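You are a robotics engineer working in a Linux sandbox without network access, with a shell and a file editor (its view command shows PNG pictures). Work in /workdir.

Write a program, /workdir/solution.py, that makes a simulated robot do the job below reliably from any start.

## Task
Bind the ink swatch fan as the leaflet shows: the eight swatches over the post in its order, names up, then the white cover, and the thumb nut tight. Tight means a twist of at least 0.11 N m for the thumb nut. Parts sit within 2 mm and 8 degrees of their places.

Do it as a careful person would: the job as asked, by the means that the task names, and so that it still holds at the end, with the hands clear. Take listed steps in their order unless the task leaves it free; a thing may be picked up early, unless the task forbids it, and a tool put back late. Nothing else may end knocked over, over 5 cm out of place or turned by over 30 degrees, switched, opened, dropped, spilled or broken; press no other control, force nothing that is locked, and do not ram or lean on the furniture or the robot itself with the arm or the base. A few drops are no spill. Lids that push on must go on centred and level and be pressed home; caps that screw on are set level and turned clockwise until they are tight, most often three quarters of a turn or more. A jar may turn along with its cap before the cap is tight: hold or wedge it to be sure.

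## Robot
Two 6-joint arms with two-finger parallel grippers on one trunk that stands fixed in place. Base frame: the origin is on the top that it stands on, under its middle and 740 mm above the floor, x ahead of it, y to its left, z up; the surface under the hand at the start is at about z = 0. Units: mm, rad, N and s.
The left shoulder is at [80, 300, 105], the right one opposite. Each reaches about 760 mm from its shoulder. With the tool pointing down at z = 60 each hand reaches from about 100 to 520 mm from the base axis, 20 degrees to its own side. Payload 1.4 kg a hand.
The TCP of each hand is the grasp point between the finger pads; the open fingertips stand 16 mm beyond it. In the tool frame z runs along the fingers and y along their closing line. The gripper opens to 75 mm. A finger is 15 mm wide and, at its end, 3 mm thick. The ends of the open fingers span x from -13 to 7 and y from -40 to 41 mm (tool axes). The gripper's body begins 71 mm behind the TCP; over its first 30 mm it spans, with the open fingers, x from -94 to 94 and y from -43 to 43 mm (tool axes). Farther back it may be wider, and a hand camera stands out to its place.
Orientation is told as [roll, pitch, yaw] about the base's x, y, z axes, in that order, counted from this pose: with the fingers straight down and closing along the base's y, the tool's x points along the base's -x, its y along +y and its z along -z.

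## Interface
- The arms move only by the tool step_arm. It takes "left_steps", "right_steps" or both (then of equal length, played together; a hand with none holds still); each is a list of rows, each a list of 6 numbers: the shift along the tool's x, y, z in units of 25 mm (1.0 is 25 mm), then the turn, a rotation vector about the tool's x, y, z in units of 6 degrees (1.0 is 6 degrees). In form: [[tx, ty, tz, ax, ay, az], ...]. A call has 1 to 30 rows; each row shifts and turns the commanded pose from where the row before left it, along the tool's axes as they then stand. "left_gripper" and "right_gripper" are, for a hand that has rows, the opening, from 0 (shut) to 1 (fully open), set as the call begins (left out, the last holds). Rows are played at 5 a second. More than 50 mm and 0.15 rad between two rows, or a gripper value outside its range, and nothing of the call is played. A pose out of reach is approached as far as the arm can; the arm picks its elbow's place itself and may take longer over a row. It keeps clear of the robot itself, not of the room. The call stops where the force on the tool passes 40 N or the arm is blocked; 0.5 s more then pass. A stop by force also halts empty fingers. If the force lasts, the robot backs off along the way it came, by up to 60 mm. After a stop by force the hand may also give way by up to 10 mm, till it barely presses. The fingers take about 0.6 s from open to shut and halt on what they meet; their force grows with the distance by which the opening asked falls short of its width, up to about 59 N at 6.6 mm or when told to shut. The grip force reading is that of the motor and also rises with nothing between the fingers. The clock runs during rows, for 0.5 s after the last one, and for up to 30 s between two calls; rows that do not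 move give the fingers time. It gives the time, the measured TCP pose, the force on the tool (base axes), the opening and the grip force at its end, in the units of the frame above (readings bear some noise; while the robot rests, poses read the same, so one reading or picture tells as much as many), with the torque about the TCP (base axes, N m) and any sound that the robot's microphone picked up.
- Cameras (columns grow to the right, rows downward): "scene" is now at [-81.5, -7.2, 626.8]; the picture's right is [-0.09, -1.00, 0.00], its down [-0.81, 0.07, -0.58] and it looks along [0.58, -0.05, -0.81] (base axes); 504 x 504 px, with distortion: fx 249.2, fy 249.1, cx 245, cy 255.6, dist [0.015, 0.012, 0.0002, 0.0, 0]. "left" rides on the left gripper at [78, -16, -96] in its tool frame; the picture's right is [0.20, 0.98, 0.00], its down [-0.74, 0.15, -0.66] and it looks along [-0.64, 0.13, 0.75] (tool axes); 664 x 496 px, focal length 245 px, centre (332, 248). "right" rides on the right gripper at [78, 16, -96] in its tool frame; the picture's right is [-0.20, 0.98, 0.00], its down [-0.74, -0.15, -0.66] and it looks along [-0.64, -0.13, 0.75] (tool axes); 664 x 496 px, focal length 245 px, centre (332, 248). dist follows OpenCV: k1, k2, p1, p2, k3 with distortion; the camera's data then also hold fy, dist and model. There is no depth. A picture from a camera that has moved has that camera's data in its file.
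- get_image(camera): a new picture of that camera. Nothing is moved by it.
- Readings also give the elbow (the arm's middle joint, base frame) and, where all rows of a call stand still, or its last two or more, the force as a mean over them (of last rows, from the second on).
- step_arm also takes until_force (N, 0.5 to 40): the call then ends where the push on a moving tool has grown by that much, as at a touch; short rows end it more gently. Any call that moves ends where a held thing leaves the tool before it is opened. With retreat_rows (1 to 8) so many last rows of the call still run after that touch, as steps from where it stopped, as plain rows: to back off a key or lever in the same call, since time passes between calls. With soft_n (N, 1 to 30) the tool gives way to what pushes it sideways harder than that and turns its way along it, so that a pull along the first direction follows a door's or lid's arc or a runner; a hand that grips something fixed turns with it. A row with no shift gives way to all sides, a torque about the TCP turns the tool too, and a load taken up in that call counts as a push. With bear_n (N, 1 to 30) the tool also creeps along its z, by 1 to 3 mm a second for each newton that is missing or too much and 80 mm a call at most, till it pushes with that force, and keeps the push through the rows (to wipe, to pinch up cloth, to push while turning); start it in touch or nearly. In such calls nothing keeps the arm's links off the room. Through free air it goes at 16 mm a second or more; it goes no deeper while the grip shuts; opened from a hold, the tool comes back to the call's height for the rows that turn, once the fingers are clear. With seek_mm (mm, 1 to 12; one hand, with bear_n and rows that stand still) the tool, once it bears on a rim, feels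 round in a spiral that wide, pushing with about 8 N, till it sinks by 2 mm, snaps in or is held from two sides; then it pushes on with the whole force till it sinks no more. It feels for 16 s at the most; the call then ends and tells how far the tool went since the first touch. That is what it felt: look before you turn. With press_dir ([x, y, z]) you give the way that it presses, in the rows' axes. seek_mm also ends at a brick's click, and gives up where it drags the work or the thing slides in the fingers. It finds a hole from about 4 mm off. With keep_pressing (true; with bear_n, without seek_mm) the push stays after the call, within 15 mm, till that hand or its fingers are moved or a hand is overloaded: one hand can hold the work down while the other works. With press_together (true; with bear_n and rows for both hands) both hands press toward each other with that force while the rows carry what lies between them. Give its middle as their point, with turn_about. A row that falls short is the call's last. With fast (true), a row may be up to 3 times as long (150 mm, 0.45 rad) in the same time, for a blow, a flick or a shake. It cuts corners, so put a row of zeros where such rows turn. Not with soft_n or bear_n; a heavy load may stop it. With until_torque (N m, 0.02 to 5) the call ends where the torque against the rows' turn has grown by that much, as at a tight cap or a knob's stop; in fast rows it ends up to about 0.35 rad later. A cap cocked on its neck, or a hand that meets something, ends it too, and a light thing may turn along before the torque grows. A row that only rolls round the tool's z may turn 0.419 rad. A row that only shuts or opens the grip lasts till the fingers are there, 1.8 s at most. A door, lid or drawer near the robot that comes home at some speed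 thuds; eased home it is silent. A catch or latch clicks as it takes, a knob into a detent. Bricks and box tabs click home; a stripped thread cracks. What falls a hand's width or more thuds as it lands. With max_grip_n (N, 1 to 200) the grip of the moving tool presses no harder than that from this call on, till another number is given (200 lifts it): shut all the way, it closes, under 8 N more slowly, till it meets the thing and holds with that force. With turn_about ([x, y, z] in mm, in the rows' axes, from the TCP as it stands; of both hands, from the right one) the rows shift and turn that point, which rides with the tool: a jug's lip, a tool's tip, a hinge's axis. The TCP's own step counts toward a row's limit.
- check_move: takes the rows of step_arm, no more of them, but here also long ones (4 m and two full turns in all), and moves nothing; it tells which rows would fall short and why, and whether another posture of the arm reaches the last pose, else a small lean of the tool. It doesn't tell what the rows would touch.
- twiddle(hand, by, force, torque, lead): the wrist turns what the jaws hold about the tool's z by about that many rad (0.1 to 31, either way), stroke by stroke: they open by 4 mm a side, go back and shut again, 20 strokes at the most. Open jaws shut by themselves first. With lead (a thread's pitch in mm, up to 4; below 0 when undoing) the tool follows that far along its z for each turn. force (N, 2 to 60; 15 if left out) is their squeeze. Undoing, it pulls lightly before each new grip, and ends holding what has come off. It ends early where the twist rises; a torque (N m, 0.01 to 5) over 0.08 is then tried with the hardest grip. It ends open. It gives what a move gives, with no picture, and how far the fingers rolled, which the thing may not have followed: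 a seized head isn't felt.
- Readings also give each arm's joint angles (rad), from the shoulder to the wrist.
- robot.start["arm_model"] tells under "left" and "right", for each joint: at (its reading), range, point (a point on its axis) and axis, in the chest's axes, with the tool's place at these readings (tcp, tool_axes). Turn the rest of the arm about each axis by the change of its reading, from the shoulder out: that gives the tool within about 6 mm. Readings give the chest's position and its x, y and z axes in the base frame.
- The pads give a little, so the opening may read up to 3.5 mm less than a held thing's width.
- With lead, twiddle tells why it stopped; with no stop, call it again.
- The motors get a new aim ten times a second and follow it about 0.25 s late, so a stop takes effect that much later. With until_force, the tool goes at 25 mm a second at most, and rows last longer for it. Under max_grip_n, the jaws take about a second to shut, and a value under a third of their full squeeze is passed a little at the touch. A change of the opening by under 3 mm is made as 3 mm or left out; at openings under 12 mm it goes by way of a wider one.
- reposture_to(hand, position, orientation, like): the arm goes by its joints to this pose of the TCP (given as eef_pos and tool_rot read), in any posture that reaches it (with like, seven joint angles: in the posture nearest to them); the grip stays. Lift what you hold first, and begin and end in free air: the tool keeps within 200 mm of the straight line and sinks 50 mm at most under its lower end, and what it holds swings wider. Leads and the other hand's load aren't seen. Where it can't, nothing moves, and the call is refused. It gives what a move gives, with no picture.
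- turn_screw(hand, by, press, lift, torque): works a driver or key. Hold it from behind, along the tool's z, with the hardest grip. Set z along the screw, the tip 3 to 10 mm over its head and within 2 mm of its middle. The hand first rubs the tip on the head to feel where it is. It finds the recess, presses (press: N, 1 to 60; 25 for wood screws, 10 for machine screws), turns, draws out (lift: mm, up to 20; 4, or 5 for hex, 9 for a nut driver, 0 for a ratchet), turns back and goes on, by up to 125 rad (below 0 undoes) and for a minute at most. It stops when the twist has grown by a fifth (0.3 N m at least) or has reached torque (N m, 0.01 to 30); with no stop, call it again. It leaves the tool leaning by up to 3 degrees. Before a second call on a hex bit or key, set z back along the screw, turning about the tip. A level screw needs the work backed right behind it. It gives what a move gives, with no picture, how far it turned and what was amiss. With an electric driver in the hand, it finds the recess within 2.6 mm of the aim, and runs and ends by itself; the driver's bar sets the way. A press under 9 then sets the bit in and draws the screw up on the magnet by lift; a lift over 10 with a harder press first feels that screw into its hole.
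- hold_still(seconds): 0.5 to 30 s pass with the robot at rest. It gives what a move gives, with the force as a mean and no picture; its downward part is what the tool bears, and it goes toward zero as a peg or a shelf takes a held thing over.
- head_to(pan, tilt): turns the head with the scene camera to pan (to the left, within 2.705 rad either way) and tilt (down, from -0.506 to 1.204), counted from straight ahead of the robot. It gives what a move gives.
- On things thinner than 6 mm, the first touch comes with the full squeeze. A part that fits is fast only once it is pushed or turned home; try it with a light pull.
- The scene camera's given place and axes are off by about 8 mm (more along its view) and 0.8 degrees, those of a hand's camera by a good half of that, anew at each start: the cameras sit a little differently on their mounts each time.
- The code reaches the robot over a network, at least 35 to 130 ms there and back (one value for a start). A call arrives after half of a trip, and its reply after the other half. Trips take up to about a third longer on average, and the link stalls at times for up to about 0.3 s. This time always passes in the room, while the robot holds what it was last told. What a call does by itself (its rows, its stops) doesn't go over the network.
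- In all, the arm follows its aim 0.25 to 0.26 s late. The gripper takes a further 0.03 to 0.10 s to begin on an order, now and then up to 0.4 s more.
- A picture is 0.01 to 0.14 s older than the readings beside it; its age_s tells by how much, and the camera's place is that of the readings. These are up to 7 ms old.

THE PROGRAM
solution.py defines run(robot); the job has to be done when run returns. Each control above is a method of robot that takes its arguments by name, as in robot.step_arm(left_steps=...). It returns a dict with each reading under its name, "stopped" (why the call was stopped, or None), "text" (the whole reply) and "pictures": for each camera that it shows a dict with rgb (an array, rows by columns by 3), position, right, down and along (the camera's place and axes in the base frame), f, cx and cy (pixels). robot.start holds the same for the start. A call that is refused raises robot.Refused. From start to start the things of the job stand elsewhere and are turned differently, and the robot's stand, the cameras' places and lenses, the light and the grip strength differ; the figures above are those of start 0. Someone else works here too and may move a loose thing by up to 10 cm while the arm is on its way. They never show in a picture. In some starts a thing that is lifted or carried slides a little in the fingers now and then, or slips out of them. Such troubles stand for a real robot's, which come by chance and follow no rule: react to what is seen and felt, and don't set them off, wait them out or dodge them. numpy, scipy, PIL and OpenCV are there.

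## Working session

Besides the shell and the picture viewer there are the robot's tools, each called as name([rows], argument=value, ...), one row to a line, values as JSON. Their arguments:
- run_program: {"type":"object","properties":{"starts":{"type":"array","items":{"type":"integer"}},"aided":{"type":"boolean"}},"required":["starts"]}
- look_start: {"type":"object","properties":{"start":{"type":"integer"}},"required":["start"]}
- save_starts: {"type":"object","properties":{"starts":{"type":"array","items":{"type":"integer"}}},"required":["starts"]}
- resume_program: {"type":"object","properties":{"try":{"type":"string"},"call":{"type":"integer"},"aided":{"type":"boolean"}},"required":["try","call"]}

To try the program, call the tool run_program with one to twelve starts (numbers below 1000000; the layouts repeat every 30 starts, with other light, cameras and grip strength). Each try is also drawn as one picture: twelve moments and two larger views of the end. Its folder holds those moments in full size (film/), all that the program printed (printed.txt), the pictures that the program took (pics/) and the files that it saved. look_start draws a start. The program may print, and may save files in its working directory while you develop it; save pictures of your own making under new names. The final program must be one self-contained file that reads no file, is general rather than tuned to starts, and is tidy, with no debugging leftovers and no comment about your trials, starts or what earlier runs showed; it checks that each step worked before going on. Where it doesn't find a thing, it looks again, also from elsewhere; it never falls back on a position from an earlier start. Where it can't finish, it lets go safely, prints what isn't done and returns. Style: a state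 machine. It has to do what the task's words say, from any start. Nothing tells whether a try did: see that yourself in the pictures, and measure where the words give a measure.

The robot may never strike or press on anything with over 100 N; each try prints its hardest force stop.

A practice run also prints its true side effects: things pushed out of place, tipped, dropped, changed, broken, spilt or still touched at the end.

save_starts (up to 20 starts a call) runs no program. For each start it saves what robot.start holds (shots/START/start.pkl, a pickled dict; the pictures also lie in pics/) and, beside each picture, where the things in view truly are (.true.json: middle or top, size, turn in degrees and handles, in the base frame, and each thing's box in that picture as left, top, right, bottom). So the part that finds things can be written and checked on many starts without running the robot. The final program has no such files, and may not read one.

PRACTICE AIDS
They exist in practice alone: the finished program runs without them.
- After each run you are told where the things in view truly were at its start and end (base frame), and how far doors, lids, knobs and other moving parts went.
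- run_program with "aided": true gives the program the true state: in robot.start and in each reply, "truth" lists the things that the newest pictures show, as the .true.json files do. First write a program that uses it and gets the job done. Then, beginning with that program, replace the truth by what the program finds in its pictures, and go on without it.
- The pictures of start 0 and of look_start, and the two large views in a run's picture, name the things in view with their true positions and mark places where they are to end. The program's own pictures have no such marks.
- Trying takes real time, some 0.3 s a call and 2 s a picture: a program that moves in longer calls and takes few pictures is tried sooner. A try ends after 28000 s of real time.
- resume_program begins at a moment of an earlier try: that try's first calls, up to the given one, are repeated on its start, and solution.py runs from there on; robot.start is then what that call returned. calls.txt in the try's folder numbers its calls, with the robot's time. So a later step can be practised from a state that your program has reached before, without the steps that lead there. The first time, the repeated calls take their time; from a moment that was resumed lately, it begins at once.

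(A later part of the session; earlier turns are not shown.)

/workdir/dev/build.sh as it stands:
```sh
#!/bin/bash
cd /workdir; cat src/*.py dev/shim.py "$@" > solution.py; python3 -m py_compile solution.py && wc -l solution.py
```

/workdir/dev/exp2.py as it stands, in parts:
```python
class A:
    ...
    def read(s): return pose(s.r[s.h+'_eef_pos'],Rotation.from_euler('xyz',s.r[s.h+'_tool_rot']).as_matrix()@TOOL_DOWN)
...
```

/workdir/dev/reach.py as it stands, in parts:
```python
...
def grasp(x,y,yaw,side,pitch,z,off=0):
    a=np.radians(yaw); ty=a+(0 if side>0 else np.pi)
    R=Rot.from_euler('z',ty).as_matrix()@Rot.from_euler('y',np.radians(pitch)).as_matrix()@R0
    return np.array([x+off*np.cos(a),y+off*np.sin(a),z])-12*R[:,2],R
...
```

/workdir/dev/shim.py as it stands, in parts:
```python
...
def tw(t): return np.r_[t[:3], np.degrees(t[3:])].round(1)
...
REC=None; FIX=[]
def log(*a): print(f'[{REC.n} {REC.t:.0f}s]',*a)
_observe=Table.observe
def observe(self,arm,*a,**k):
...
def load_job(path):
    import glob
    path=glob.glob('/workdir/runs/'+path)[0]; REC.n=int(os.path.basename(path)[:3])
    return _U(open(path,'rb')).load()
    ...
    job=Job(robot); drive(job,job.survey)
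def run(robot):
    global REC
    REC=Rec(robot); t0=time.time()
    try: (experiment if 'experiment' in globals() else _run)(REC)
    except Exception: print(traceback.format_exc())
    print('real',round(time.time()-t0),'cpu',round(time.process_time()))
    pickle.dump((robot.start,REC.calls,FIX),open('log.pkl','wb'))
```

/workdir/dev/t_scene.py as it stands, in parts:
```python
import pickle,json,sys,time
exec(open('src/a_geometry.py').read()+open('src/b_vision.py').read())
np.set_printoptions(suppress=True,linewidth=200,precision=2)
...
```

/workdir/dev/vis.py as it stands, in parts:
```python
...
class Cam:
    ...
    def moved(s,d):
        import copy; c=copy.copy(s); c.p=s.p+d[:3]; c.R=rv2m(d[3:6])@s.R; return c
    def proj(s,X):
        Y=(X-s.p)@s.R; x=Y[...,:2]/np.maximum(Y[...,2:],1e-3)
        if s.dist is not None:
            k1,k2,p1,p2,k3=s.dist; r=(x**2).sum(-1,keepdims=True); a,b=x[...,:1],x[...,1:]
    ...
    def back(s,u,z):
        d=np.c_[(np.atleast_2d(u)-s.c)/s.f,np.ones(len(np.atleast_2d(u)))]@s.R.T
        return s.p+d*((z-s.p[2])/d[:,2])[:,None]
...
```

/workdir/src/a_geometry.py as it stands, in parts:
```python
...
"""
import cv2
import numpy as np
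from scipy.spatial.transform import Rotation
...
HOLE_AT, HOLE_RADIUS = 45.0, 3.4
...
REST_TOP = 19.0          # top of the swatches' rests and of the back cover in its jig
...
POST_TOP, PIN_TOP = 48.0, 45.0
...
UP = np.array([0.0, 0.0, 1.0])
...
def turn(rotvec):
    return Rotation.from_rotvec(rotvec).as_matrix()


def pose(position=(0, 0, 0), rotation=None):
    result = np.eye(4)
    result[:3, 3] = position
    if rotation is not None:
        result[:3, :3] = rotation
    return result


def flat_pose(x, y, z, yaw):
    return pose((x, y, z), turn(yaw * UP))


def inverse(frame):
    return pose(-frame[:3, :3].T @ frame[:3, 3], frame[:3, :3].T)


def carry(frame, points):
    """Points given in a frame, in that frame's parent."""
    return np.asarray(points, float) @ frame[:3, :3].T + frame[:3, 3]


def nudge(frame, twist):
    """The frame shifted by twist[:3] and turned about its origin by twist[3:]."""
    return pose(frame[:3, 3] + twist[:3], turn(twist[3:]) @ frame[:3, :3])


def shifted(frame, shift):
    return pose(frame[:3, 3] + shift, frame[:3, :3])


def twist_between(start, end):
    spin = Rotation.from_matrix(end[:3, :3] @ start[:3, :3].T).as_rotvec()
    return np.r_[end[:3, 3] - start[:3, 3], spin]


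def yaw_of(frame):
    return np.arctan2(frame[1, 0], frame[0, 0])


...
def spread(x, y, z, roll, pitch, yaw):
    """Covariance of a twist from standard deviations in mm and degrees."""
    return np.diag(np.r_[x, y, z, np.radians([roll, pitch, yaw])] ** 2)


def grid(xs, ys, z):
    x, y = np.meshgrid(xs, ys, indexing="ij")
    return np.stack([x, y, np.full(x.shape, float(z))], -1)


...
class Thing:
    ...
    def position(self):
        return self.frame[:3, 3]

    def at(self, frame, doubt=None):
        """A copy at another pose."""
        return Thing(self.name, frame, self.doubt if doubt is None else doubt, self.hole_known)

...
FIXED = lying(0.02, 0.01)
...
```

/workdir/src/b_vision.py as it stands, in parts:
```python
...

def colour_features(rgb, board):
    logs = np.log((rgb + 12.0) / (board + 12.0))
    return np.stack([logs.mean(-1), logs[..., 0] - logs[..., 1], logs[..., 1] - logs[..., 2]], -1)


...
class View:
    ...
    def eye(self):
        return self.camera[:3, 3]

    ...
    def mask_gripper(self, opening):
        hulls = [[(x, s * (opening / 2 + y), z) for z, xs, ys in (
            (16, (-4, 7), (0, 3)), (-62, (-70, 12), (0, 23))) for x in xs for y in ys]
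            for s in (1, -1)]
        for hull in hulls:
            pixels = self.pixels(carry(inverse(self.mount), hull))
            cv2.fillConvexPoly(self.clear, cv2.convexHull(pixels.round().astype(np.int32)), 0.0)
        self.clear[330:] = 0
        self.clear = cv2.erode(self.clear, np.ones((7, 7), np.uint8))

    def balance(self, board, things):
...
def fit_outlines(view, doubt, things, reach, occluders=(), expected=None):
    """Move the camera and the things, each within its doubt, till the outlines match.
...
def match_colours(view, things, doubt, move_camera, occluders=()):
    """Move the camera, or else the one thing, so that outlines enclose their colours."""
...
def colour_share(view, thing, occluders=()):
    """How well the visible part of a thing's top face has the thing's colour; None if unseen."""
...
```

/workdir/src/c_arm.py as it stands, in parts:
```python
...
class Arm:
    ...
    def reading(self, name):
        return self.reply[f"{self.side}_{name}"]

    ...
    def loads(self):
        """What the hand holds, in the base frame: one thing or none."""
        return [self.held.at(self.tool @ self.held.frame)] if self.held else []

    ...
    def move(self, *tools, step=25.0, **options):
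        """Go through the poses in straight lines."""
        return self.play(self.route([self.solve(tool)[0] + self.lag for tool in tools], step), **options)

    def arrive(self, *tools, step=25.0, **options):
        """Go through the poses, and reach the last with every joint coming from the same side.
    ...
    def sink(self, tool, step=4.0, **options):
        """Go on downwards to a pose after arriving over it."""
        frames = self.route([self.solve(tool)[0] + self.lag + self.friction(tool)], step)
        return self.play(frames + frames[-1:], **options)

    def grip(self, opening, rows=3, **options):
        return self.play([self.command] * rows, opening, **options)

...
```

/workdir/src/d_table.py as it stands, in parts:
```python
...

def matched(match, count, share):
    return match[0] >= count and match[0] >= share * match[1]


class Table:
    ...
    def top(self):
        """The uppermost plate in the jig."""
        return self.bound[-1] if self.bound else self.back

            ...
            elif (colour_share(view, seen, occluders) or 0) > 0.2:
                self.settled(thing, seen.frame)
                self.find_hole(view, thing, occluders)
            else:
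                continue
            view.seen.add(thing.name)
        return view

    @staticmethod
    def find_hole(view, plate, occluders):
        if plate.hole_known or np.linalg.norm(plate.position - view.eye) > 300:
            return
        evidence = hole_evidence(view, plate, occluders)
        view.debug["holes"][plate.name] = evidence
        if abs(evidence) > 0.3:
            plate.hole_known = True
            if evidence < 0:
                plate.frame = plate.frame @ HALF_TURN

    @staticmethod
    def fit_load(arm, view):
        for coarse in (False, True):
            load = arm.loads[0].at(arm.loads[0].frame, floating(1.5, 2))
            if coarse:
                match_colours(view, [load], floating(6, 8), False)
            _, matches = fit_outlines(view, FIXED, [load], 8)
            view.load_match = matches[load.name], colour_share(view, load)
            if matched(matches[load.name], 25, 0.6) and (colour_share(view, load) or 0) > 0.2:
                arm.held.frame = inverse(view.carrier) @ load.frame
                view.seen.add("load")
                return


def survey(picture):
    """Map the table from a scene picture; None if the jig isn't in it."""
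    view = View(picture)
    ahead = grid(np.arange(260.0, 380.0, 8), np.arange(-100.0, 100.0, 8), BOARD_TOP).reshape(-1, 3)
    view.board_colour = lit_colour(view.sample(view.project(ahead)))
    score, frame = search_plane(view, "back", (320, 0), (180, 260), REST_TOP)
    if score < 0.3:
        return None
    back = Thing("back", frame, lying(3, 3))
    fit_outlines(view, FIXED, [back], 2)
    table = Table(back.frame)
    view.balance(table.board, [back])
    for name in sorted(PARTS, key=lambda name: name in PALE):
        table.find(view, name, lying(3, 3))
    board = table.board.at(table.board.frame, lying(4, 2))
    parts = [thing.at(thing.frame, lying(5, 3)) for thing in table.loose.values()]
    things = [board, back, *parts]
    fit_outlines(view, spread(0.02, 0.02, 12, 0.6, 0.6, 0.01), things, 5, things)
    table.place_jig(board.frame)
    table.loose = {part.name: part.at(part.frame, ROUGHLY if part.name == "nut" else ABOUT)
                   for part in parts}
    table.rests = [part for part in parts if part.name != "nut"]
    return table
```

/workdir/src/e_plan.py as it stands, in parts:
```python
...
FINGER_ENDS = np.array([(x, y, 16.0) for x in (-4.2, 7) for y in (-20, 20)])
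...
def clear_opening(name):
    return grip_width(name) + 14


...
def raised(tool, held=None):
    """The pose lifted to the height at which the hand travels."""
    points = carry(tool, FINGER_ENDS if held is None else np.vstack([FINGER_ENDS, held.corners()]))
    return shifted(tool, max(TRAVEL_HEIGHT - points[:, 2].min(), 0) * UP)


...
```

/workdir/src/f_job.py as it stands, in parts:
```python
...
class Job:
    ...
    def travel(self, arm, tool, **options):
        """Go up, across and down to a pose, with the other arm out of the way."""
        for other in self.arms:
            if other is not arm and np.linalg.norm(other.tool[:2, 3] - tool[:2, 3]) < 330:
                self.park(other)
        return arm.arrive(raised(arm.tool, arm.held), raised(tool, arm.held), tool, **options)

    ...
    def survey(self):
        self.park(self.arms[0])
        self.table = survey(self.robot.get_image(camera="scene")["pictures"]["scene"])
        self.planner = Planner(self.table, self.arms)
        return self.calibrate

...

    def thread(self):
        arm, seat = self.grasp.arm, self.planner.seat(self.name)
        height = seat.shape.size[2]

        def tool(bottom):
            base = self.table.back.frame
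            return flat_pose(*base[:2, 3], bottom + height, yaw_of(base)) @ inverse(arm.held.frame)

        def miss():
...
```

```bash
cd /workdir; ls runs/007_start2/s; cat > dev/x_head.py <<'E'
def threading_tools(self):
    arm, seat = self.grasp.arm, self.planner.seat(self.name)
    height = seat.shape.size[2]; h0=arm.held.frame
    def tool(bottom,d=(0,0),tilt=(0,0,0)):
        base = self.table.back.frame
        hole=flat_pose(*carry(base,(HOLE_AT+d[0],d[1],0))[:2], bottom, yaw_of(base))@pose(rotation=turn(np.radians(tilt)))
        return hole@pose((-HOLE_AT,0,height)) @ inverse(arm.held.frame)
    def miss():
        return carry(inverse(self.table.back.frame), carry(arm.loads[0].frame, (HOLE_AT, 0, -height))) - (HOLE_AT, 0, POST_TOP - REST_TOP)
    def show(t):
        self.table.observe(arm); log('>>',t,miss(),np.degrees(twist_between(seat.frame, arm.loads[0].frame)[3:]).round(1),'hold',tw(twist_between(h0,arm.held.frame)),arm.reading('ft_force'),'back',(self.table.back.position-self.table.jig[:3,3])[:2])
    return arm,tool,miss,show
E
cat > dev/x1.py <<'E'
def experiment(robot):
    self=load_job('007*/s/019_thread.pkl')
    arm,tool,miss,show=threading_tools(self)
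    self.travel(arm, tool(POST_TOP + 10)); show('over')
    rng=np.random.default_rng(0)
    for k in range(24):
        d=rng.normal(size=2)*0.5+(0.5,0)
        arm.arrive(tool(POST_TOP + 4,d))
        arm.sink(tool(POST_TOP,d),step=1); show(f'near {d}')
        arm.sink(tool(POST_TOP-6,d),step=1); show('   down')
        arm.move(tool(POST_TOP+8),step=6)
E
dev/build.sh dev/x_head.py dev/x1.py
```

```text
000_survey.pkl
002_calibrate.pkl
011_locate.pkl
011_pick.pkl
011_plan.pkl
019_thread.pkl
1349 solution.py
```

resume_program(try="007_start2", call=19)

```text
start 2: the program ran to its end; ended at 216 s after 146 calls; force stops 0; side effects: sf red is still touched; picture: runs/008_start2/film.png
truly, at the start (base frame, mm): red swatch middle [252.0, 135.0, 20.0], turned 0.0 degrees; orange swatch middle [388.0, 135.0, 20.0], turned -180.0 degrees; yellow swatch middle [388.0, -185.0, 20.0], turned 0.0 degrees; green swatch middle [252.0, 275.0, 20.0], turned 0.0 degrees; blue swatch middle [252.0, -115.0, 20.0], turned -180.0 degrees; purple swatch middle [388.0, 275.0, 20.0], turned -180.0 degrees; brown swatch middle [388.0, -115.0, 20.0], turned 0.0 degrees; grey swatch middle [252.0, 205.0, 20.0], turned -180.0 degrees; fan front cover middle [388.0, 205.0, 21.0], turned 0.0 degrees; thumb nut middle [413.0, -233.0, 17.0], turned 114.0 degrees; fan back cover middle [320.0, 10.0, 32.0], turned -90.0 degrees; beige project board middle [320.0, 10.0, 23.0], turned -90.0 degrees; leaflet middle [580.0, 10.0, 133.0], turned -90.0 degrees; green t-shirt middle [521.0, 698.0, 34.0], its own corners (two of the hem, then the upper outer ends) [[489.0, 687.0, 13.0], [515.0, 680.0, 5.0], [579.0, 612.0, 5.0], [494.0, 798.0, 6.0]], the middle of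 its top edge [565.0, 715.0, 6.0], 21% lying open; shirt basket middle [520.0, 700.0, 43.0], turned -90.0 degrees
truly, at the end (base frame, mm): red swatch middle [320.0, 10.0, 55.0], turned -90.0 degrees; orange swatch middle [388.0, 135.0, 20.0], turned -180.0 degrees; yellow swatch middle [388.0, -185.0, 20.0], turned 0.0 degrees; green swatch middle [252.0, 275.0, 20.0], turned 0.0 degrees; blue swatch middle [252.0, -115.0, 20.0], turned -180.0 degrees; purple swatch middle [388.0, 275.0, 20.0], turned -180.0 degrees; brown swatch middle [388.0, -115.0, 20.0], turned 0.0 degrees; grey swatch middle [252.0, 205.0, 20.0], turned -180.0 degrees; fan front cover middle [388.0, 205.0, 21.0], turned 0.0 degrees; thumb nut middle [413.0, -233.0, 17.0], turned 114.0 degrees; fan back cover middle [320.0, 10.0, 32.0], turned -90.0 degrees; beige project board middle [320.0, 10.0, 23.0], turned -90.0 degrees; leaflet middle [580.0, 10.0, 133.0], turned -90.0 degrees
]
[140 185s]    see l [-0.1  0.3  0.2  0.  -0.  -0. ] n1 [234 252] boa63/63 blo50/62 bac12/18 ora90/90 blu19/19 ((40, 51), 0.3258064091205597) 
[140 185s] >>    down [0.16 1.95 1.  ] [ 0.1 -0.5  0.4] hold [ 1.7 -0.5 -1.3 -2.2  0.1 -0.4] [2.4, -3.0, 6.8] back [ 0.07 -0.01]
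[144 190s]    see l [ 0.2 -0.1 -0.  -0.  -0.   0.1] n1 [235 252] boa63/63 blo52/62 bac12/18 ora89/90 blu19/19 ((42, 51), 0.3259621262550354) 
[144 190s] >> near [-0.13  0.76] [0.35 0.86 0.54] [0.1 0.3 0.1] hold [ 1.4 -0.4 -1.  -2.  -0.  -0.3] [-0.4, 0.6, 1.4] back [ 0.07 -0.01]
[146 192s]    see l [-0.2  0.3 -0.1 -0.   0.   0. ] n1 [226 246] boa62/62 blo49/62 bac10/16 ora87/88 blu18/18 ((41, 51), 0.3158273696899414) 
[146 192s] >>    down [ 0.4   0.21 -1.9 ] [ 0.3  0.5 -0.1] hold [ 1.5 -0.3 -1.2 -1.6  0.2 -0.1] [0.7, 0.1, 0.6] back [ 0.07 -0.01]
[150 197s]    see l [ 0.2 -0.2  0.1 -0.  -0.  -0.1] n1 [236 253] boa63/63 blo51/62 bac14/18 ora89/90 blu19/20 ((38, 51), 0.3165290355682373) 
[150 197s] >> near [1.17 0.39] [0.36 0.65 1.24] [ 0.  -0.6  0.2] hold [ 1.5 -0.4 -1.1 -2.2  0.1 -0.4] [0.3, 0.1, 0.6] back [ 0.07 -0.01]
[152 200s]    see l [-0.5 -0.9 -0.1  0.  -0.  -0.1] n1 [217 232] boa60/60 blo47/58 bac12/14 ora83/85 blu15/15 ((40, 51), 0.32473570108413696) 
[152 200s] >>    down [ 0.97  0.93 -6.71] [ 0.3  0.4 -0. ] hold [ 1.4 -0.3 -1.1 -1.6  0.  -0.1] [-0.9, 1.5, -0.6] back [ 0.07 -0.01]
[156 205s]    see l [ 0.   0.7 -0.1  0.   0.   0.2] n1 [232 257] boa62/62 blo43/62 bac13/18 ora95/96 blu19/19 ((40, 51), 0.3097226917743683) 
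[156 205s] >> near [ 0.63 -0.16] [1.79 0.24 1.07] [ 0.3 -0.1  0.4] hold [ 1.6 -0.5 -1.3 -1.8  0.1 -0.4] [-0.8, 0.0, 0.9] back [ 0.07 -0.01]
[158 207s]    see l [ 0.1  0.2  0.1 -0.   0.  -0. ] n1 [225 243] boa61/61 blo49/60 bac10/16 ora88/89 blu17/17 ((41, 51), 0.3310011327266693) 
[158 207s] >>    down [ 1.24 -0.84 -4.41] [ 0.2  0.1 -0. ] hold [ 1.4 -0.2 -1.  -1.6 -0.  -0.1] [0.5, 1.2, 1.5] back [ 0.07 -0.01]
[162 212s]    see l [ 0.  -0.2  0.1 -0.  -0.1  0. ] n1 [235 254] boa62/62 blo51/61 bac9/16 ora95/97 blu18/18 ((39, 50), 0.3251751661300659) 
[162 212s] >> near [1.23 0.98] [2.08 1.36 0.8 ] [-0.1 -0.1  0.2] hold [ 1.4 -0.4 -1.3 -1.5 -0.3 -0.1] [-0.4, 0.2, 0.5] back [ 0.07 -0.01]
[164 214s]    see l [ 0.2  0.3 -0.  -0.   0.1 -0. ] n1 [221 238] boa60/60 blo49/58 bac8/14 ora90/92 blu14/14 ((42, 51), 0.32839158177375793) 
[164 214s] >>    down [ 2.13  1.05 -5.69] [0.6 0.  0.4] hold [ 1.6 -0.4 -1.2 -1.5  0.1 -0.3] [0.5, -0.5, 2.6] back [ 0.07 -0.01]
real 302 cpu 6
```

```bash
cd /workdir; grep '>>' runs/008_start2/printed.txt | sed 's/back.*//; s/^\[\([0-9]*\) [0-9]*s\] >>/\1/; s/near \[[^]]*\]/near/' | tr -s ' '
```

```text
21 over [ 1.88 -1. 9.3 ] [-0.7 -0.4 0.1] hold [ 0.3 0. 0.4 -1. -0.7 0.1] [-0.7, 1.0, 0.3] 
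24 near [ 1.54 -0.28 -1.17] [0.3 0.1 0.2] hold [ 0.1 0.1 0.5 -1.1 -0.8 0.4] [-0.4, 1.0, 1.7] 
26 down [ 1.67 -0.26 -1.2 ] [ 0.5 -0.4 0.2] hold [ 0.2 0. 0.4 -1.3 -0.7 0.3] [0.4, 0.8, 3.3] 
30 near [ 1.71 0.83 -0.25] [0.4 0.1 0. ] hold [ 0.2 -0. 0.3 -1.4 -0.8 0.3] [-0.2, 1.1, 0.6] 
32 down [ 0.82 -0.58 -5.36] [ 0.3 0.5 -0.4] hold [-0. 0.4 0.7 -0.8 -0.8 0.7] [0.6, 1.4, 1.3] 
36 near [0.71 1.96 0.29] [ 0.2 -0.8 0.5] hold [ 0. 0.1 0.7 -1.5 -0.9 0.2] [-1.2, 0.3, 0.1] 
38 down [ 0.96 1.98 -1.53] [ 0.3 -1.2 0.5] hold [ 0.1 -0.1 0.5 -1.9 -0.9 0.2] [-2.3, 2.1, 3.6] 
42 near [ 1.32 -0.2 -2.51] [0.3 0. 0.3] hold [ 0.4 -0.2 0.1 -1.9 -0.6 0. ] [0.9, 0.4, 1.1] 
44 down [ 1.08 -0.69 -6.31] [ 0.1 0.1 -0.1] hold [ 0.3 0. 0.3 -1.7 -0.7 0.3] [0.0, 0.4, 1.8] 
48 near [ 0.1 0.27 -0.76] [ 0.3 -0.3 0.5] hold [ 0.2 -0.1 0.3 -2. -0.7 -0. ] [1.5, -0.2, 1.7] 
50 down [ 0.19 0.17 -3.89] [ 0.3 -0.5 0.4] hold [ 0.5 -0.2 -0. -2. -0.6 0. ] [-0.4, -0.1, 1.6] 
54 near [-0.11 0.25 0.04] [0.2 0.2 0.3] hold [ 0.5 -0.2 0. -1.9 -0.6 -0. ] [0.4, 0.2, 1.6] 
56 down [-0.15 0.55 -4.88] [0.4 0.1 0.3] hold [ 0.8 -0.3 -0.5 -2. -0.4 -0.1] [0.8, 0.7, 1.0] 
60 near [-0.23 0.73 -0.92] [ 0.4 -0. 0.2] hold [ 0.8 -0.3 -0.4 -1.9 -0.3 -0.1] [1.6, -1.1, 1.3] 
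62 down [-0.02 0.65 -5.99] [ 0.4 -0.1 0.2] hold [ 1. -0.4 -0.7 -2. -0.3 -0.1] [0.5, -0.4, 0.5] 
66 near [ 0.96 -0.44 0.05] [ 0.6 -0.1 0.1] hold [ 1.2 -0.5 -0.9 -2.2 -0.1 -0.1] [1.4, -2.2, 0.8] 
68 down [ 0.35 -0.5 -5. ] [0.6 0.1 0.1] hold [ 1.3 -0.5 -1. -2.1 -0.1 -0. ] [-1.1, 1.0, 2.0] 
72 near [-0.24 0.38 0.81] [-0. 0.2 0.4] hold [ 1.4 -0.5 -1. -2.1 -0.1 -0.3] [0.3, -0.8, 0.6] 
74 down [ 0.06 -0.59 -3.78] [ 0. 0.1 -0. ] hold [ 1.2 -0.3 -0.9 -1.9 -0.1 0. ] [-0.8, 1.3, 1.1] 
78 near [0.05 0.02 0.89] [-0.2 -0.2 -0. ] hold [ 1. -0.3 -0.6 -2. -0.3 -0.2] [-0.7, 0.6, 0.8] 
80 down [ 0.45 0.57 -4.4 ] [0.2 0.2 0.1] hold [ 1.2 -0.6 -0.9 -1.9 -0.2 -0.3] [-0.5, 0.5, 2.0] 
84 near [ 1.19 -0.55 0.45] [ 0.2 -0.1 -0. ] hold [ 1.1 -0.3 -0.7 -2. -0.2 -0.1] [-0.3, 0.4, 1.0] 
86 down [ 0.8 0.34 -5.31] [ 0.3 -0.2 -0.1] hold [ 1.1 -0.3 -0.8 -2.1 -0.2 0. ] [0.6, -0.4, 0.7] 
90 near [0.83 1.09 0.42] [0.1 0.1 0. ] hold [ 1.2 -0.4 -0.9 -2.1 -0.1 -0.1] [0.1, -0.6, 1.3] 
92 down [ 1.02 0.75 -4.89] [ 0.1 -0.3 -0. ] hold [ 1.4 -0.5 -1.2 -2.3 0. -0. ] [0.8, -0.6, 0.8] 
96 near [2.55 1.19 0.72] [0.5 0.4 0.4] hold [ 1.5 -0.5 -1.3 -2. 0.1 -0.1] [-1.1, 2.5, 0.5] 
98 down [ 0.31 -1.25 -6.55] [-0.1 0.9 -0.3] hold [ 1.2 0. -0.8 -1.2 -0.1 0.5] [0.0, 0.3, 0.6] 
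102 near [ 0.73 0.38 -1.26] [0.4 0. 0.5] hold [ 1.2 -0.3 -1. -1.4 -0. -0. ] [1.6, -0.7, 0.2] 
104 down [ 0.89 0.33 -7.7 ] [ 0.5 -0.3 0.2] hold [ 1.3 -0.3 -1. -1.8 0. 0. ] [0.9, -0.3, 0.6] 
108 near [-0.08 0.44 0.73] [-0.2 0. 0.1] hold [ 1.1 -0.3 -0.8 -1.9 -0.2 -0. ] [-1.2, 0.3, 1.5] 
110 down [ 0.38 0.79 -3.89] [-0.1 0. 0.3] hold [ 1.2 -0.4 -1. -1.7 -0.1 -0.2] [-0.2, 0.2, 0.4] 
114 near [ 0.7 -0.79 0.23] [ 0. -0.1 0.4] hold [ 1.2 -0.3 -0.7 -1.9 -0.2 -0.4] [-1.0, 1.5, 0.4] 
116 down [ 0.38 -1.12 -5.37] [0.4 0.3 0.2] hold [ 1.1 -0.3 -0.8 -1.8 -0.1 -0.2] [0.5, 0.5, 1.0] 
120 near [ 1.42 0.56 -1.46] [ 0.5 -0.1 -0.1] hold [ 1.2 -0.3 -0.9 -1.9 -0.1 -0.1] [0.4, -0.2, 1.0] 
122 down [ 1.08 0.74 -5.21] [ 0.4 -0.1 -0. ] hold [ 1.4 -0.4 -1.1 -1.8 -0. -0.2] [0.9, 0.6, 0.6] 
126 near [0.79 1.17 0.78] [ 0.3 -0.1 0.2] hold [ 1.3 -0.4 -1.1 -1.8 0. -0.2] [0.6, 0.8, 0.9] 
128 down [ 0.55 0.5 -4.54] [ 0.5 -0.3 0.4] hold [ 1.5 -0.5 -1.2 -1.9 0.1 -0.3] [0.2, 0.2, 0.8] 
132 near [0.19 0.72 0.62] [0.2 0.1 0.3] hold [ 1.5 -0.4 -1.2 -1.8 0. -0.3] [0.6, 0.5, 1.5] 
134 down [ 0.58 0.79 -4.4 ] [ 0.4 -0.1 0.1] hold [ 1.6 -0.4 -1.3 -1.9 0.1 -0.1] [1.2, 0.0, 1.8] 
138 near [0.05 1.9 1.38] [ 0.1 -0.3 0.1] hold [ 1.7 -0.5 -1.4 -2.1 0.2 -0.2] [1.4, -0.4, 2.2] 
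140 down [0.16 1.95 1. ] [ 0.1 -0.5 0.4] hold [ 1.7 -0.5 -1.3 -2.2 0.1 -0.4] [2.4, -3.0, 6.8] 
144 near [0.35 0.86 0.54] [0.1 0.3 0.1] hold [ 1.4 -0.4 -1. -2. -0. -0.3] [-0.4, 0.6, 1.4] 
146 down [ 0.4 0.21 -1.9 ] [ 0.3 0.5 -0.1] hold [ 1.5 -0.3 -1.2 -1.6 0.2 -0.1] [0.7, 0.1, 0.6] 
150 near [0.36 0.65 1.24] [ 0. -0.6 0.2] hold [ 1.5 -0.4 -1.1 -2.2 0.1 -0.4] [0.3, 0.1, 0.6] 
152 down [ 0.97 0.93 -6.71] [ 0.3 0.4 -0. ] hold [ 1.4 -0.3 -1.1 -1.6 0. -0.1] [-0.9, 1.5, -0.6] 
156 near [1.79 0.24 1.07] [ 0.3 -0.1 0.4] hold [ 1.6 -0.5 -1.3 -1.8 0.1 -0.4] [-0.8, 0.0, 0.9] 
158 down [ 1.24 -0.84 -4.41] [ 0.2 0.1 -0. ] hold [ 1.4 -0.2 -1. -1.6 -0. -0.1] [0.5, 1.2, 1.5] 
162 near [2.08 1.36 0.8 ] [-0.1 -0.1 0.2] hold [ 1.4 -0.4 -1.3 -1.5 -0.3 -0.1] [-0.4, 0.2, 0.5] 
164 down [ 2.13 1.05 -5.69] [0.6 0. 0.4] hold [ 1.6 -0.4 -1.2 -1.5 0.1 -0.3] [0.5, -0.5, 2.6] 
```

```bash
cd /workdir; python3 - <<'E'
s=open('src/d_table.py').read()
a=s.index("    @staticmethod\n    def fit_load"); b=s.index("def survey(picture)")
s=s[:a]+'''    @staticmethod
    def fit_load(arm, view):
        """Fit the held part, which may have slid or tipped between the pads."""
        close, tool = view.with_fingers(), view.carrier
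        for coarse in (False, True):
            load = arm.held.at(tool @ pinched(arm.held), in_axes(tool, IN_HAND))
            if coarse:
                match_colours(close, [load], in_axes(tool, SLIPPED), False)
            _, matches = fit_outlines(close, FIXED, [load], 5)
            view.load_match = matches[load.name], round(colour_share(close, load) or 0, 2)
            if matched(matches[load.name], 25, 0.6) and (colour_share(close, load) or 0) > 0.15:
                arm.held.frame = inverse(close.carrier) @ load.frame
                view.seen.add("load")
                return


'''+s[b:]
s=s.replace('''

def matched(''','''IN_HAND = spread(1.5, 0.3, 1.2, 0.5, 2, 0.5)    # a part between the pads, in the tool's axes
SLIPPED = spread(8, 0.5, 10, 1, 12, 1)


def pinched(held):
    """A held part's pose in the tool frame, centred between the pads and a plate squared to them."""
    frame = held.frame
    if held.name != "nut":
        side = frame[:3, 1] * np.sign(frame[1, 1])
        frame = nudge(frame, np.r_[0, 0, 0, np.cross(side, (0, 1, 0))])
    return shifted(frame, (0, -frame[1, 3], 0))


def matched(''')
open('src/d_table.py','w').write(s)

s=open('src/a_geometry.py').read()
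s=s.replace('''def grid(''','''def in_axes(frame, doubt):
    """A covariance given in a frame's axes, in the axes of that frame's parent."""
    spin = np.kron(np.eye(2), frame[:3, :3])
    return spin @ doubt @ spin.T


def grid(''')
s=s.replace("import cv2\n","import copy\n\nimport cv2\n")
open('src/a_geometry.py','w').write(s)

s=open('src/b_vision.py').read()
s=s.replace('''        self.clear[330:] = 0
        self.clear = cv2.erode(self.clear, np.ones((7, 7), np.uint8))
''','''        self.clear[PALM_ROW:] = 0
        self.clear = cv2.erode(self.clear, np.ones((7, 7), np.uint8))

    def with_fingers(self):
        """A copy in which only the gripper's body is masked."""
        other = copy.copy(self)
        other.clear = np.ones_like(self.clear)
        other.clear[PALM_ROW:] = 0
        return other
''')
s=s.replace('''def colour_features(''','''PALM_ROW = 330      # below this row a hand camera sees its own gripper


def colour_features(''',1)
open('src/b_vision.py','w').write(s)

s=open('src/f_job.py').read()
a=s.index("    def thread(self):"); b=s.index("def run(robot)")
s=s[:a]+'''    def on_post(self, bottom):
        """The tool's pose that holds the part level around the post, its underside at a height."""
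        held = self.grasp.arm.held
        seat = self.planner.seat(held.name).frame
        return shifted(seat, (bottom + held.shape.size[2] - seat[2, 3]) * UP) @ inverse(held.frame)

    def miss(self):
        """Where the held part's hole opens, from the top of the post."""
        load = self.grasp.arm.loads[0]
        mouth = carry(load.frame, (HOLE_AT * (load.name != "nut"), 0, -load.shape.size[2]))
        return mouth - carry(self.table.back.frame, (HOLE_AT, 0, POST_TOP - REST_TOP))

    def thread(self):
        arm, seat = self.grasp.arm, self.planner.seat(self.name)
        self.travel(arm, self.on_post(POST_TOP + 8))
        self.table.observe(arm)
        for _ in range(12):
            arm.arrive(self.on_post(POST_TOP + 4))
            self.table.observe(arm)
            log("hover", self.miss(), tw(twist_between(seat.frame, arm.loads[0].frame))[3:], tw(twist_between(pinched(arm.held), arm.held.frame)), arm.held.frame[:3, 3])
            if np.linalg.norm(self.miss()[:2]) > 1.2:
                continue
            arm.sink(self.on_post(POST_TOP - 7), step=1)
            self.table.observe(arm)
            log("peck", self.miss(), tw(twist_between(seat.frame, arm.loads[0].frame))[3:], arm.reading("ft_force"))
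            if self.miss()[2] < -3.5:
                return self.lower
        return None

    def lower(self):
        arm, seat = self.grasp.arm, self.planner.seat(self.name)
        stack = self.table.top.position[2]
        low = self.on_post(stack)
        arm.sink(shifted(low, (stack + 0.5 - carry(low, FINGER_ENDS)[:, 2].min()) * UP), step=3)
        view = self.table.observe(arm)
        log("lowered", self.miss()[:2], tw(twist_between(seat.frame, arm.loads[0].frame)), arm.reading("ft_force"))
        arm.grip(clear_opening(self.name))
        arm.held = None
        self.table.bound.append(seat)
        arm.move(raised(arm.tool))
        view = self.table.observe(arm)
        log("bound", self.table.top.name in view.seen, tw(twist_between(self.table.back.frame, seat.frame)))
        return self.locate if self.name != "nut" else None


'''+s[b:]
open('src/f_job.py','w').write(s)
E
cat > dev/p.sh <<'E'
#!/bin/bash
# p.sh run : printed without the 'see' lines
grep -v '   see \|STATE' /workdir/runs/$1*/printed.txt | tr -s ' ' | sed 's/\[ /[/g; s/ \]/]/g'
E
chmod +x dev/p.sh
python3 - <<'E'
s=open('/workdir/dev/shim.py').read()
s=s.replace("def log(*a): print(f'[{REC.n} {REC.t:.0f}s]',*a)","LOG=[]\ndef log(*a): LOG.append(' '.join(str(x) for x in (f'[{REC.n} {REC.t:.0f}s]',*a))); open('log.txt','a').write(LOG[-1]+'\\n')")
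s=s.replace("    print('real',","    print(LOG[-1][:150]); print('real',")
open('/workdir/dev/shim.py','w').write(s)
E
sed -i 's/printed.txt/log.txt/' dev/p.sh; dev/build.sh
```

```text
1366 solution.py
```

run_program(starts=[2])

```text
start 2: the program ran to its end; ended at 513 s after 331 calls; force stops 0; side effects: none; picture: runs/009_start2/film.png
truly, at the start (base frame, mm): red swatch middle [252.0, 135.0, 20.0], turned 0.0 degrees; orange swatch middle [388.0, 135.0, 20.0], turned -180.0 degrees; yellow swatch middle [388.0, -185.0, 20.0], turned 0.0 degrees; green swatch middle [252.0, 275.0, 20.0], turned 0.0 degrees; blue swatch middle [252.0, -115.0, 20.0], turned -180.0 degrees; purple swatch middle [388.0, 275.0, 20.0], turned -180.0 degrees; brown swatch middle [388.0, -115.0, 20.0], turned 0.0 degrees; grey swatch middle [252.0, 205.0, 20.0], turned -180.0 degrees; fan front cover middle [388.0, 205.0, 21.0], turned 0.0 degrees; thumb nut middle [413.0, -233.0, 17.0], turned 114.0 degrees; fan back cover middle [320.0, 10.0, 32.0], turned -90.0 degrees; beige project board middle [320.0, 10.0, 23.0], turned -90.0 degrees; leaflet middle [580.0, 10.0, 133.0], turned -90.0 degrees; green t-shirt middle [521.0, 698.0, 34.0], its own corners (two of the hem, then the upper outer ends) [[489.0, 687.0, 13.0], [515.0, 680.0, 5.0], [579.0, 612.0, 5.0], [494.0, 798.0, 6.0]], the middle of its top edge [565.0, 715.0, 6.0], 21% lying open; shirt basket middle [520.0, 700.0, 43.0], turned -90.0 degrees
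truly, at the end (base frame, mm): red swatch middle [320.0, 10.0, 21.0], turned -90.0 degrees; orange swatch middle [320.0, 10.0, 23.0], turned -90.0 degrees; yellow swatch middle [320.0, 10.0, 25.0], turned -90.0 degrees; green swatch middle [321.0, 10.0, 27.0], turned -90.0 degrees; blue swatch middle [321.0, 9.0, 29.0], turned -89.0 degrees; purple swatch middle [320.0, 9.0, 30.0], turned -89.0 degrees; brown swatch middle [321.0, 10.0, 32.0], turned -90.0 degrees; fan front cover middle [320.0, 10.0, 37.0], turned -90.0 degrees; thumb nut middle [413.0, -233.0, 17.0], turned 114.0 degrees; fan back cover middle [320.0, 10.0, 32.0], turned -90.0 degrees; beige project board middle [320.0, 10.0, 23.0], turned -90.0 degrees; leaflet middle [580.0, 10.0, 133.0], turned -90.0 degrees
[331 512s] bound True [ 0.1  0.  19.   0.   0.  -0.4]
real 723 cpu 21
```

```bash
cd /workdir; dev/p.sh 009 | cut -c1-150
```

```text
[11 23s] plan red left 0.0 40.0 None
[15 30s] pick miss [1.3 -1.3 0.8 -0.1 -0.6 0.2]
[17 32s] pick miss [-0.6 0.8 -0.7 -0. 0.3 -0.1]
[18 33s] sunk [-0.5 0.2 0.2 0.2 -0.1 0.1] [1.1, 0.9, 1.5]
[19 36s] grip 37.4 21.7 [-0.3 0.1 -1.1 0.3 0.1 0.2]
[21 37s] in hand 37.4 ((101, 110), 0.5) [-1. 0.1 -0.3 -0.1 0.1 0.3]
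[25 44s] hover [-0.57 1.76 2.02] [0.3 0.4 0.4] [0. 0.2 0. -0.1 0. 0.4] [-40.22 0.16 11.53]
[27 47s] hover [0.93 -0.95 5.13] [-0.2 -0.1 -0.4] [0. 0.1 0. -0.1 -0. 0.4] [-40.17 0.1 11.45]
[29 49s] hover [-0.95 0.39 6.57] [0.2 -0.1 0.2] [0. 0.1 0. -0. 0. 0.4] [-40.1 0.11 11.39]
[31 52s] peck [0.35 -0.55 -6.77] [0.1 -0.1 0.2] [-1.0, -0.4, 2.3]
[33 55s] lowered [-0.76 0.41] [-0.6 0.4 5.5 0.3 -0.3 0.3] [0.7, -0.9, 3.4]
[36 57s] bound True [0.1 0.7 2. 0. 0. 0.1]
[36 57s] plan orange left 0.0 0 (array([228.07, 8.75, 12.]), np.float64(-134.8559782676598))
[40 65s] pick miss [-0.1 0.2 -1.5 -0. 0.5 -0.2]
[41 67s] sunk [0. -0.5 -0.7 0.2 0.1 0.2] [-0.5, 0.0, 1.5]
[42 69s] grip 37.4 22.1 [-0.2 -0.6 -0.8 0.3 0. 0.1]
[44 71s] in hand 37.4 ((101, 110), 0.45) [-0.2 0.1 -0.7 0.2 -0.3 0.1]
[51 82s] laid {'board', 'brown', 'table', 'nut', 'blue', 'orange', 'yellow', 'red'} [-0.4 1. 0. 0. 0. -0.]
[51 82s] plan orange left 0.0 40.0 None
[56 94s] pick miss [1.1 0.2 -0.9 -0.1 0. 0.1]
[57 95s] sunk [-0.8 -0.8 1.1 0. -0.1 -0.1] [1.0, -1.1, 6.0]
[58 98s] grip 37.4 21.2 [-0.8 -1.1 1. -0.1 0.1 0.2]
[60 99s] in hand 37.4 ((108, 110), 0.42) [-1. 0.2 1.3 0.1 -0.2 -0.1]
[65 109s] hover [-0.7 1.17 2.71] [0.1 0.3 0.2] [0. 0.2 0. -0. 0. -0.] [-40.7 0.23 15.36]
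[67 112s] hover [-0.11 -1.02 5.29] [0.1 -0.3 -0.3] [0. 0.2 0. -0. 0. -0.1] [-40.65 0.23 15.38]
[69 115s] peck [-0.36 0.04 -5.24] [0.6 -0.2 0.1] [-0.1, 0.0, 0.9]
[71 118s] lowered [-0.86 -0.14] [-0.6 -0.1 2. 0.1 -0.2 0.3] [1.6, -0.5, 3.4]
[74 120s] bound True [-0.2 -1. 4. 0. 0. 0.2]
[74 120s] plan yellow right 0.0 0 (array([228.07, 8.75, 12.]), np.float64(135.1440217323402))
[79 131s] pick miss [0.2 0.6 0.8 -0.1 -0.2 0.1]
[80 133s] sunk [0.6 -0.3 0.7 0.1 0.2 -0.] [0.7, 0.2, 0.6]
[81 135s] grip 37.4 20.5 [0.4 -0.7 -0.5 0.1 0.2 -0.]
[83 136s] in hand 37.4 ((99, 110), 0.24) [0.4 -0. -1.5 0.2 0.3 -0.1]
[89 146s] laid {'brown', 'board', 'table', 'blue', 'orange', 'yellow'} [0.8 -0.8 0. 0. 0. -0.1]
[89 146s] plan yellow left 0.0 40.0 None
[94 161s] pick miss [-0. -0.3 0. 0. 0. -0.3]
[95 162s] sunk [0.1 0.2 2. -0.1 0. 0.2] [0.9, 0.8, 6.3]
[96 165s] grip 37.4 21.9 [-0.2 -0.7 2. -0.2 -0.1 0.]
[98 166s] in hand 37.4 ((104, 110), 0.19) [0.4 0.1 1.4 -0. -0.1 -0.1]
[102 172s] hover [0.3 -0.06 5.5] [-0.2 -0. -0.4] [0. 0.2 0. -0.1 0. -0.1] [-39.43 0.16 15.45]
[104 176s] peck [-0.23 0.71 -7.65] [0.9 0.3 0.4] [-1.2, 1.5, 0.5]
[106 178s] lowered [0.1 0.97] [0.4 1. 2.2 0.1 0. 0.4] [0.1, -0.2, 2.2]
[109 181s] bound True [-0. -0.8 6. 0. 0. -0.1]
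[109 181s] plan green left 0.0 40.0 None
[113 188s] pick miss [0.7 0.1 -0. 0.2 0.1 0.3]
[114 190s] sunk [-0.1 -1. 2.3 -0. 0.1 0.1] [2.1, 2.2, 1.8]
[115 192s] grip 37.4 21.7 [0.1 -1.2 2. 0.1 0. 0.1]
[117 194s] in hand 37.4 ((102, 110), 0.47) [-0.2 0.6 2.2 0.1 0.2 -0.5]
[121 201s] hover [-0.35 1.16 5.26] [0.1 -0.1 -0.1] [0. 0.6 0. 0. 0. -0.5] [-40.04 0.63 14.37]
[123 203s] hover [0.64 0.27 3.94] [-0.1 0.1 -0.1] [0. 0.6 0. -0. -0. -0.5] [-39.95 0.65 14.45]
[125 206s] peck [-0.79 0.54 -7.41] [0.3 -0.1 0.2] [-0.1, 0.8, 0.4]
[127 208s] lowered [-0.71 0.41] [-0.7 0.4 2.3 0.5 -0.3 0.] [2.6, -1.4, 4.6]
[130 211s] bound True [-0.2 -0.1 8. 0. 0. 0.3]
[130 211s] plan blue right 0.0 0 (array([238.07, 8.78, 12.]), np.float64(90.14402173234022))
[135 223s] pick miss [-1.3 -0. -1.1 -0.2 0.2 0.]
[137 225s] pick miss [0.4 0.8 0.2 0.2 -0. -0.2]
[138 226s] sunk [-0.4 0.3 0.3 -0.2 0.1 -0.] [0.8, -0.8, 0.4]
[139 229s] grip 37.4 21.6 [-0.2 0.1 -1.4 -0.3 0.1 -0.4]
[141 230s] in hand 37.4 ((100, 110), 0.56) [-0.2 -0.1 -1.9 0. -0.3 -0.3]
[147 240s] laid {'blue', 'table', 'board', 'green'} [-0.3 -1. 0. 0. 0. -0.2]
[147 240s] plan blue left 0.0 40.0 None
[152 252s] pick miss [0. -1.2 -0.1 -0. -0. 0.3]
[153 253s] sunk [-0. 0.1 1.5 -0.1 -0. 0.1] [0.5, 0.0, 5.4]
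[154 256s] grip 37.4 21.7 [-0.3 -0. 1.5 0.1 -0.1 0.2]
[156 257s] in hand 37.4 ((108, 110), 0.4) [-0.6 0.4 1.7 0.1 -0.2 -0.2]
[160 262s] hover [0.22 0.18 4.61] [-0.1 0.1 0.] [0. 0.4 0. -0. -0. -0.2] [-40.32 0.4 15.94]
[162 266s] peck [-0.39 1.14 -8.09] [0.3 0. 0.] [0.0, 0.8, 2.0]
[164 268s] lowered [0.31 1.24] [0.2 1.3 1.1 -0.6 0. -0.2] [1.9, -2.4, 4.6]
[167 270s] bound True [0.1 0.5 10. 0. 0. -0.6]
[167 270s] plan purple left 0.0 0 (array([228.07, 8.75, 12.]), np.float64(-134.8559782676598))
[171 278s] pick miss [-0. 0.8 -1.6 -0.1 0.2 -0.1]
[173 280s] pick miss [2.3 -0.1 2.8 0. -0.6 -0.1]
[175 283s] pick miss [-1.6 -0.7 -3.1 0.1 0.7 -0.1]
[176 284s] sunk [-2. -0.2 -2.1 0.2 0.5 -0.1] [-1.8, 1.3, 0.7]
[177 287s] grip 37.4 21.4 [-2. 0.3 -2.2 0.2 0.5 -0.1]
[179 288s] in hand 37.4 ((100, 110), 0.51) [-1.9 0.1 -2. 0.1 -0.7 -0.1]
[186 300s] laid {'brown', 'board', 'table', 'nut', 'blue', 'purple'} [0.8 0.1 0. 0. 0. 0.1]
[186 300s] plan purple left 0.0 40.0 None
[191 311s] pick miss [-1.9 1.1 0.3 0.1 0.1 -0.3]
[193 313s] pick miss [0.5 0.4 -0.5 0.1 -0.2 0.4]
[194 315s] sunk [-0.9 0. 1.3 0.1 0.1 0.1] [1.2, -0.8, 5.5]
[195 318s] grip 37.4 21.9 [-0.3 -0.9 1.1 -0.2 -0. 0.1]
[197 319s] in hand 37.4 ((103, 110), 0.52) [-1.1 0.1 1.5 0.1 -0.2 0.1]
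[202 329s] hover [-0.43 0.29 3.76] [0.3 0.2 0.1] [0. 0.2 0. -0.1 0. 0.1] [-40.6 0.18 15.68]
[204 332s] peck [-0.38 0.42 -7.25] [0.4 0.3 0.2] [0.7, -1.1, 1.0]
[206 334s] lowered [-0.53 0.8] [-0.5 0.8 1.3 -0.1 0.1 0.] [-0.2, 0.2, 1.8]
[209 337s] bound True [0.3 -0.5 12. 0. 0. -0.1]
[209 337s] plan brown left -29.000000000000004 40.0 None
[213 345s] pick miss [-1. 0.2 -1. 0.3 -0. -0.1]
[214 346s] sunk [-0.5 -0.6 0.5 -0.1 0. -0.] [-0.6, 1.6, 0.4]
[215 349s] grip 37.4 21.0 [-0.4 -0.7 -2. 0.1 -0.1 0.1]
[217 350s] in hand 37.4 ((93, 110), 0.59) [-1.4 0.7 -1.2 -0.2 -0.5 -0.6]
[221 358s] hover [-1.05 -0.17 4.35] [0. -0.2 -0.1] [0. 0.6 0. -0.3 -0. -0.7] [-37.72 0.63 30.16]
[223 362s] peck [-0.44 -0.01 -0.81] [0.2 -0.2 0.1] [0.1, 0.5, 5.6]
[225 364s] hover [0.31 1.61 3.87] [-0.1 0.2 -0.] [0. 0.6 0. -0.3 0. -0.8] [-37.49 0.58 29.97]
[227 366s] hover [-1.12 1.33 2.49] [0.3 0.2 0.1] [0. 0.5 0. -0.3 -0. -0.8] [-37.31 0.54 29.7]
[229 369s] hover [-0.31 -0.3 4.71] [-0.1 -0.2 -0.2] [0. 0.5 0. -0.3 0. -0.8] [-37.28 0.51 29.83]
[231 372s] peck [-0.76 0.01 -0.71] [0.3 -0. -0.] [-0.5, 0.0, 4.3]
[233 374s] hover [0.52 0.78 2.9] [0.2 0.4 0.2] [0. 0.6 0. -0.2 -0. -0.7] [-37.56 0.61 30.13]
[235 377s] peck [1.04 -0.15 -1.13] [-0. -0. 0.4] [1.5, 0.0, 5.4]
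[237 379s] hover [0.4 -0.91 4.98] [0.1 0.2 0.] [0. 0.6 0. -0.2 -0. -0.7] [-37.6 0.61 30.08]
[239 383s] peck [0.23 -1.54 -1.13] [-0.3 -0.2 0.1] [0.6, 0.2, 6.0]
[241 385s] hover [-1.17 -0.07 2.64] [0.2 -0.1 0.] [0. 0.5 0. -0.3 0. -0.8] [-37.64 0.49 30.01]
[243 388s] peck [-0.08 -0.45 -0.87] [0.2 -0.1 -0.1] [-0.2, -0.2, 4.3]
[245 390s] hover [1.21 0.54 4.38] [-0.2 -0.1 -0.4] [0. 0.6 0. -0.2 -0. -0.6] [-37.7 0.64 30.26]
[247 393s] hover [0.37 1.1 4.3] [0.2 0. 0.1] [0. 0.6 0. -0.2 -0. -0.5] [-37.7 0.63 30.23]
[249 396s] peck [-0.42 1.66 -6.06] [0.5 -0.1 0.4] [0.5, 0.7, 1.4]
[251 397s] lowered [-0.02 1.51] [0.3 1.5 9. 0.3 -0.2 0.4] [0.1, 0.9, 2.2]
[254 399s] bound True [-0. 1.2 14. 0. 0. 0.1]
[254 399s] plan grey left 0.0 0 (array([228.07, 8.75, 12.]), np.float64(-134.8559782676598))
[258 408s] pick miss [0.3 -1.4 -1.4 -0.3 -0. -0.2]
[260 410s] pick miss [1.7 0.6 1. -0.1 -0.5 0.4]
[262 412s] pick miss [-1.9 -0.4 -1.1 0.2 0.1 -0.1]
[263 413s] sunk [-1.6 -1.1 -0.7 -0.2 -0.3 0.] [1.1, 0.5, 1.9]
[264 416s] grip 37.4 21.2 [-2. -0.7 -1.5 0.3 -0. 0.2]
[266 417s] in hand 37.4 ((87, 110), 0.57) [-2. 0.1 -1.6 0.1 -0.1 0.2]
[273 429s] laid {'brown', 'board', 'table', 'nut', 'grey'} [-0.2 0. 0. 0. 0. 0.3]
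[273 429s] plan grey left 0.0 40.0 None
[278 440s] pick miss [-0.8 0.8 -0.8 0. -0.1 -0.1]
[279 442s] sunk [-0.1 -0. 0.8 -0.1 0. 0.1] [2.0, 0.4, 4.6]
[280 444s] grip 37.4 21.7 [-0.3 -0.9 0.8 -0.1 -0.1 0.1]
[282 445s] in hand 37.4 ((94, 110), 0.49) [-0.3 0.1 0.6 0. -0. -0.]
[287 456s] hover [0.32 -0.7 5.72] [-0.6 -0.3 -0.5] [0. 0.2 0. -0. -0. -0.1] [-40.19 0.18 15.2]
[289 459s] peck [0.41 -0.28 0.72] [2.2 -0.3 0.] [0.5, -1.1, 5.4]
[291 462s] hover [-0.66 1.56 1.78] [0.5 0.3 0.5] [0. 0.1 0. -0. 0. -0.] [-39.97 0.14 16.36]
[293 464s] hover [1.5 -0.52 5.72] [-0.2 -0.2 -0.3] [0. 0.1 0. -0. 0. -0.] [-39.96 0.14 16.4]
[295 466s] hover [-0.48 0.49 4.4] [0.1 0.1 -0.1] [0. 0.1 0. -0. 0. -0.] [-39.91 0.13 16.33]
[297 469s] peck [-0.02 0.77 -2.3] [0.6 -0.2 0.] [0.5, 0.3, 1.7]
[299 471s] hover [-1.12 1.34 2.07] [0.4 0.5 0.2] [0. 0.1 0. -0. 0. 0.] [-39.91 0.12 16.4]
[301 474s] hover [0.35 -1.25 5.26] [-0.4 -0.2 -0.] [0. 0.2 0. -0. -0. 0.] [-40.11 0.18 16.68]
[303 476s] hover [-0.31 1.1 4.01] [0.2 0. 0.2] [0. 0.1 0. -0. 0. 0.] [-39.94 0.12 16.47]
[305 479s] peck [-0.74 0.44 -5.89] [0.3 0.1 0.1] [0.9, 0.9, 0.6]
[307 480s] lowered [-0.2 0.68] [-0.2 0.7 1.4 -0.3 0.1 0.] [0.6, 0.1, 2.0]
[310 483s] bound True [-0.4 -0.8 16. 0. 0. -0.8]
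[310 483s] plan cover left 0.0 40.0 None
[314 491s] pick miss [-0.6 0.1 -0.2 0.2 -0. 0.3]
[315 492s] sunk [-0.7 -0.2 0.8 -0.1 0. 0.2] [0.6, 0.2, 0.9]
[316 494s] grip 37.4 21.1 [-0.8 -0.3 0.7 -0.1 0. 0.2]
[318 496s] in hand 37.4 ((96, 110), 0.5) [-0.7 0.1 0.2 0.1 0. -0.3]
[322 503s] hover [0.25 1.27 4.17] [-0.1 0.1 0.2] [0. 0.2 0. 0.1 0. -0.2] [-40.72 0.22 11.37]
[324 506s] hover [-0.42 0.28 4.44] [0. -0. 0.] [0. 0.2 0. 0. 0. -0.3] [-40.64 0.21 11.37]
[326 509s] peck [-0.6 -0.22 -5.34] [-0. 0.1 -0.] [0.0, 0.6, 0.3]
[328 510s] lowered [-0.71 1.21] [-0.9 1.2 4.4 -0.6 0.1 -0.2] [0.6, -0.8, 2.3]
[331 512s] bound True [0.1 0. 19. 0. 0. -0.4]
```

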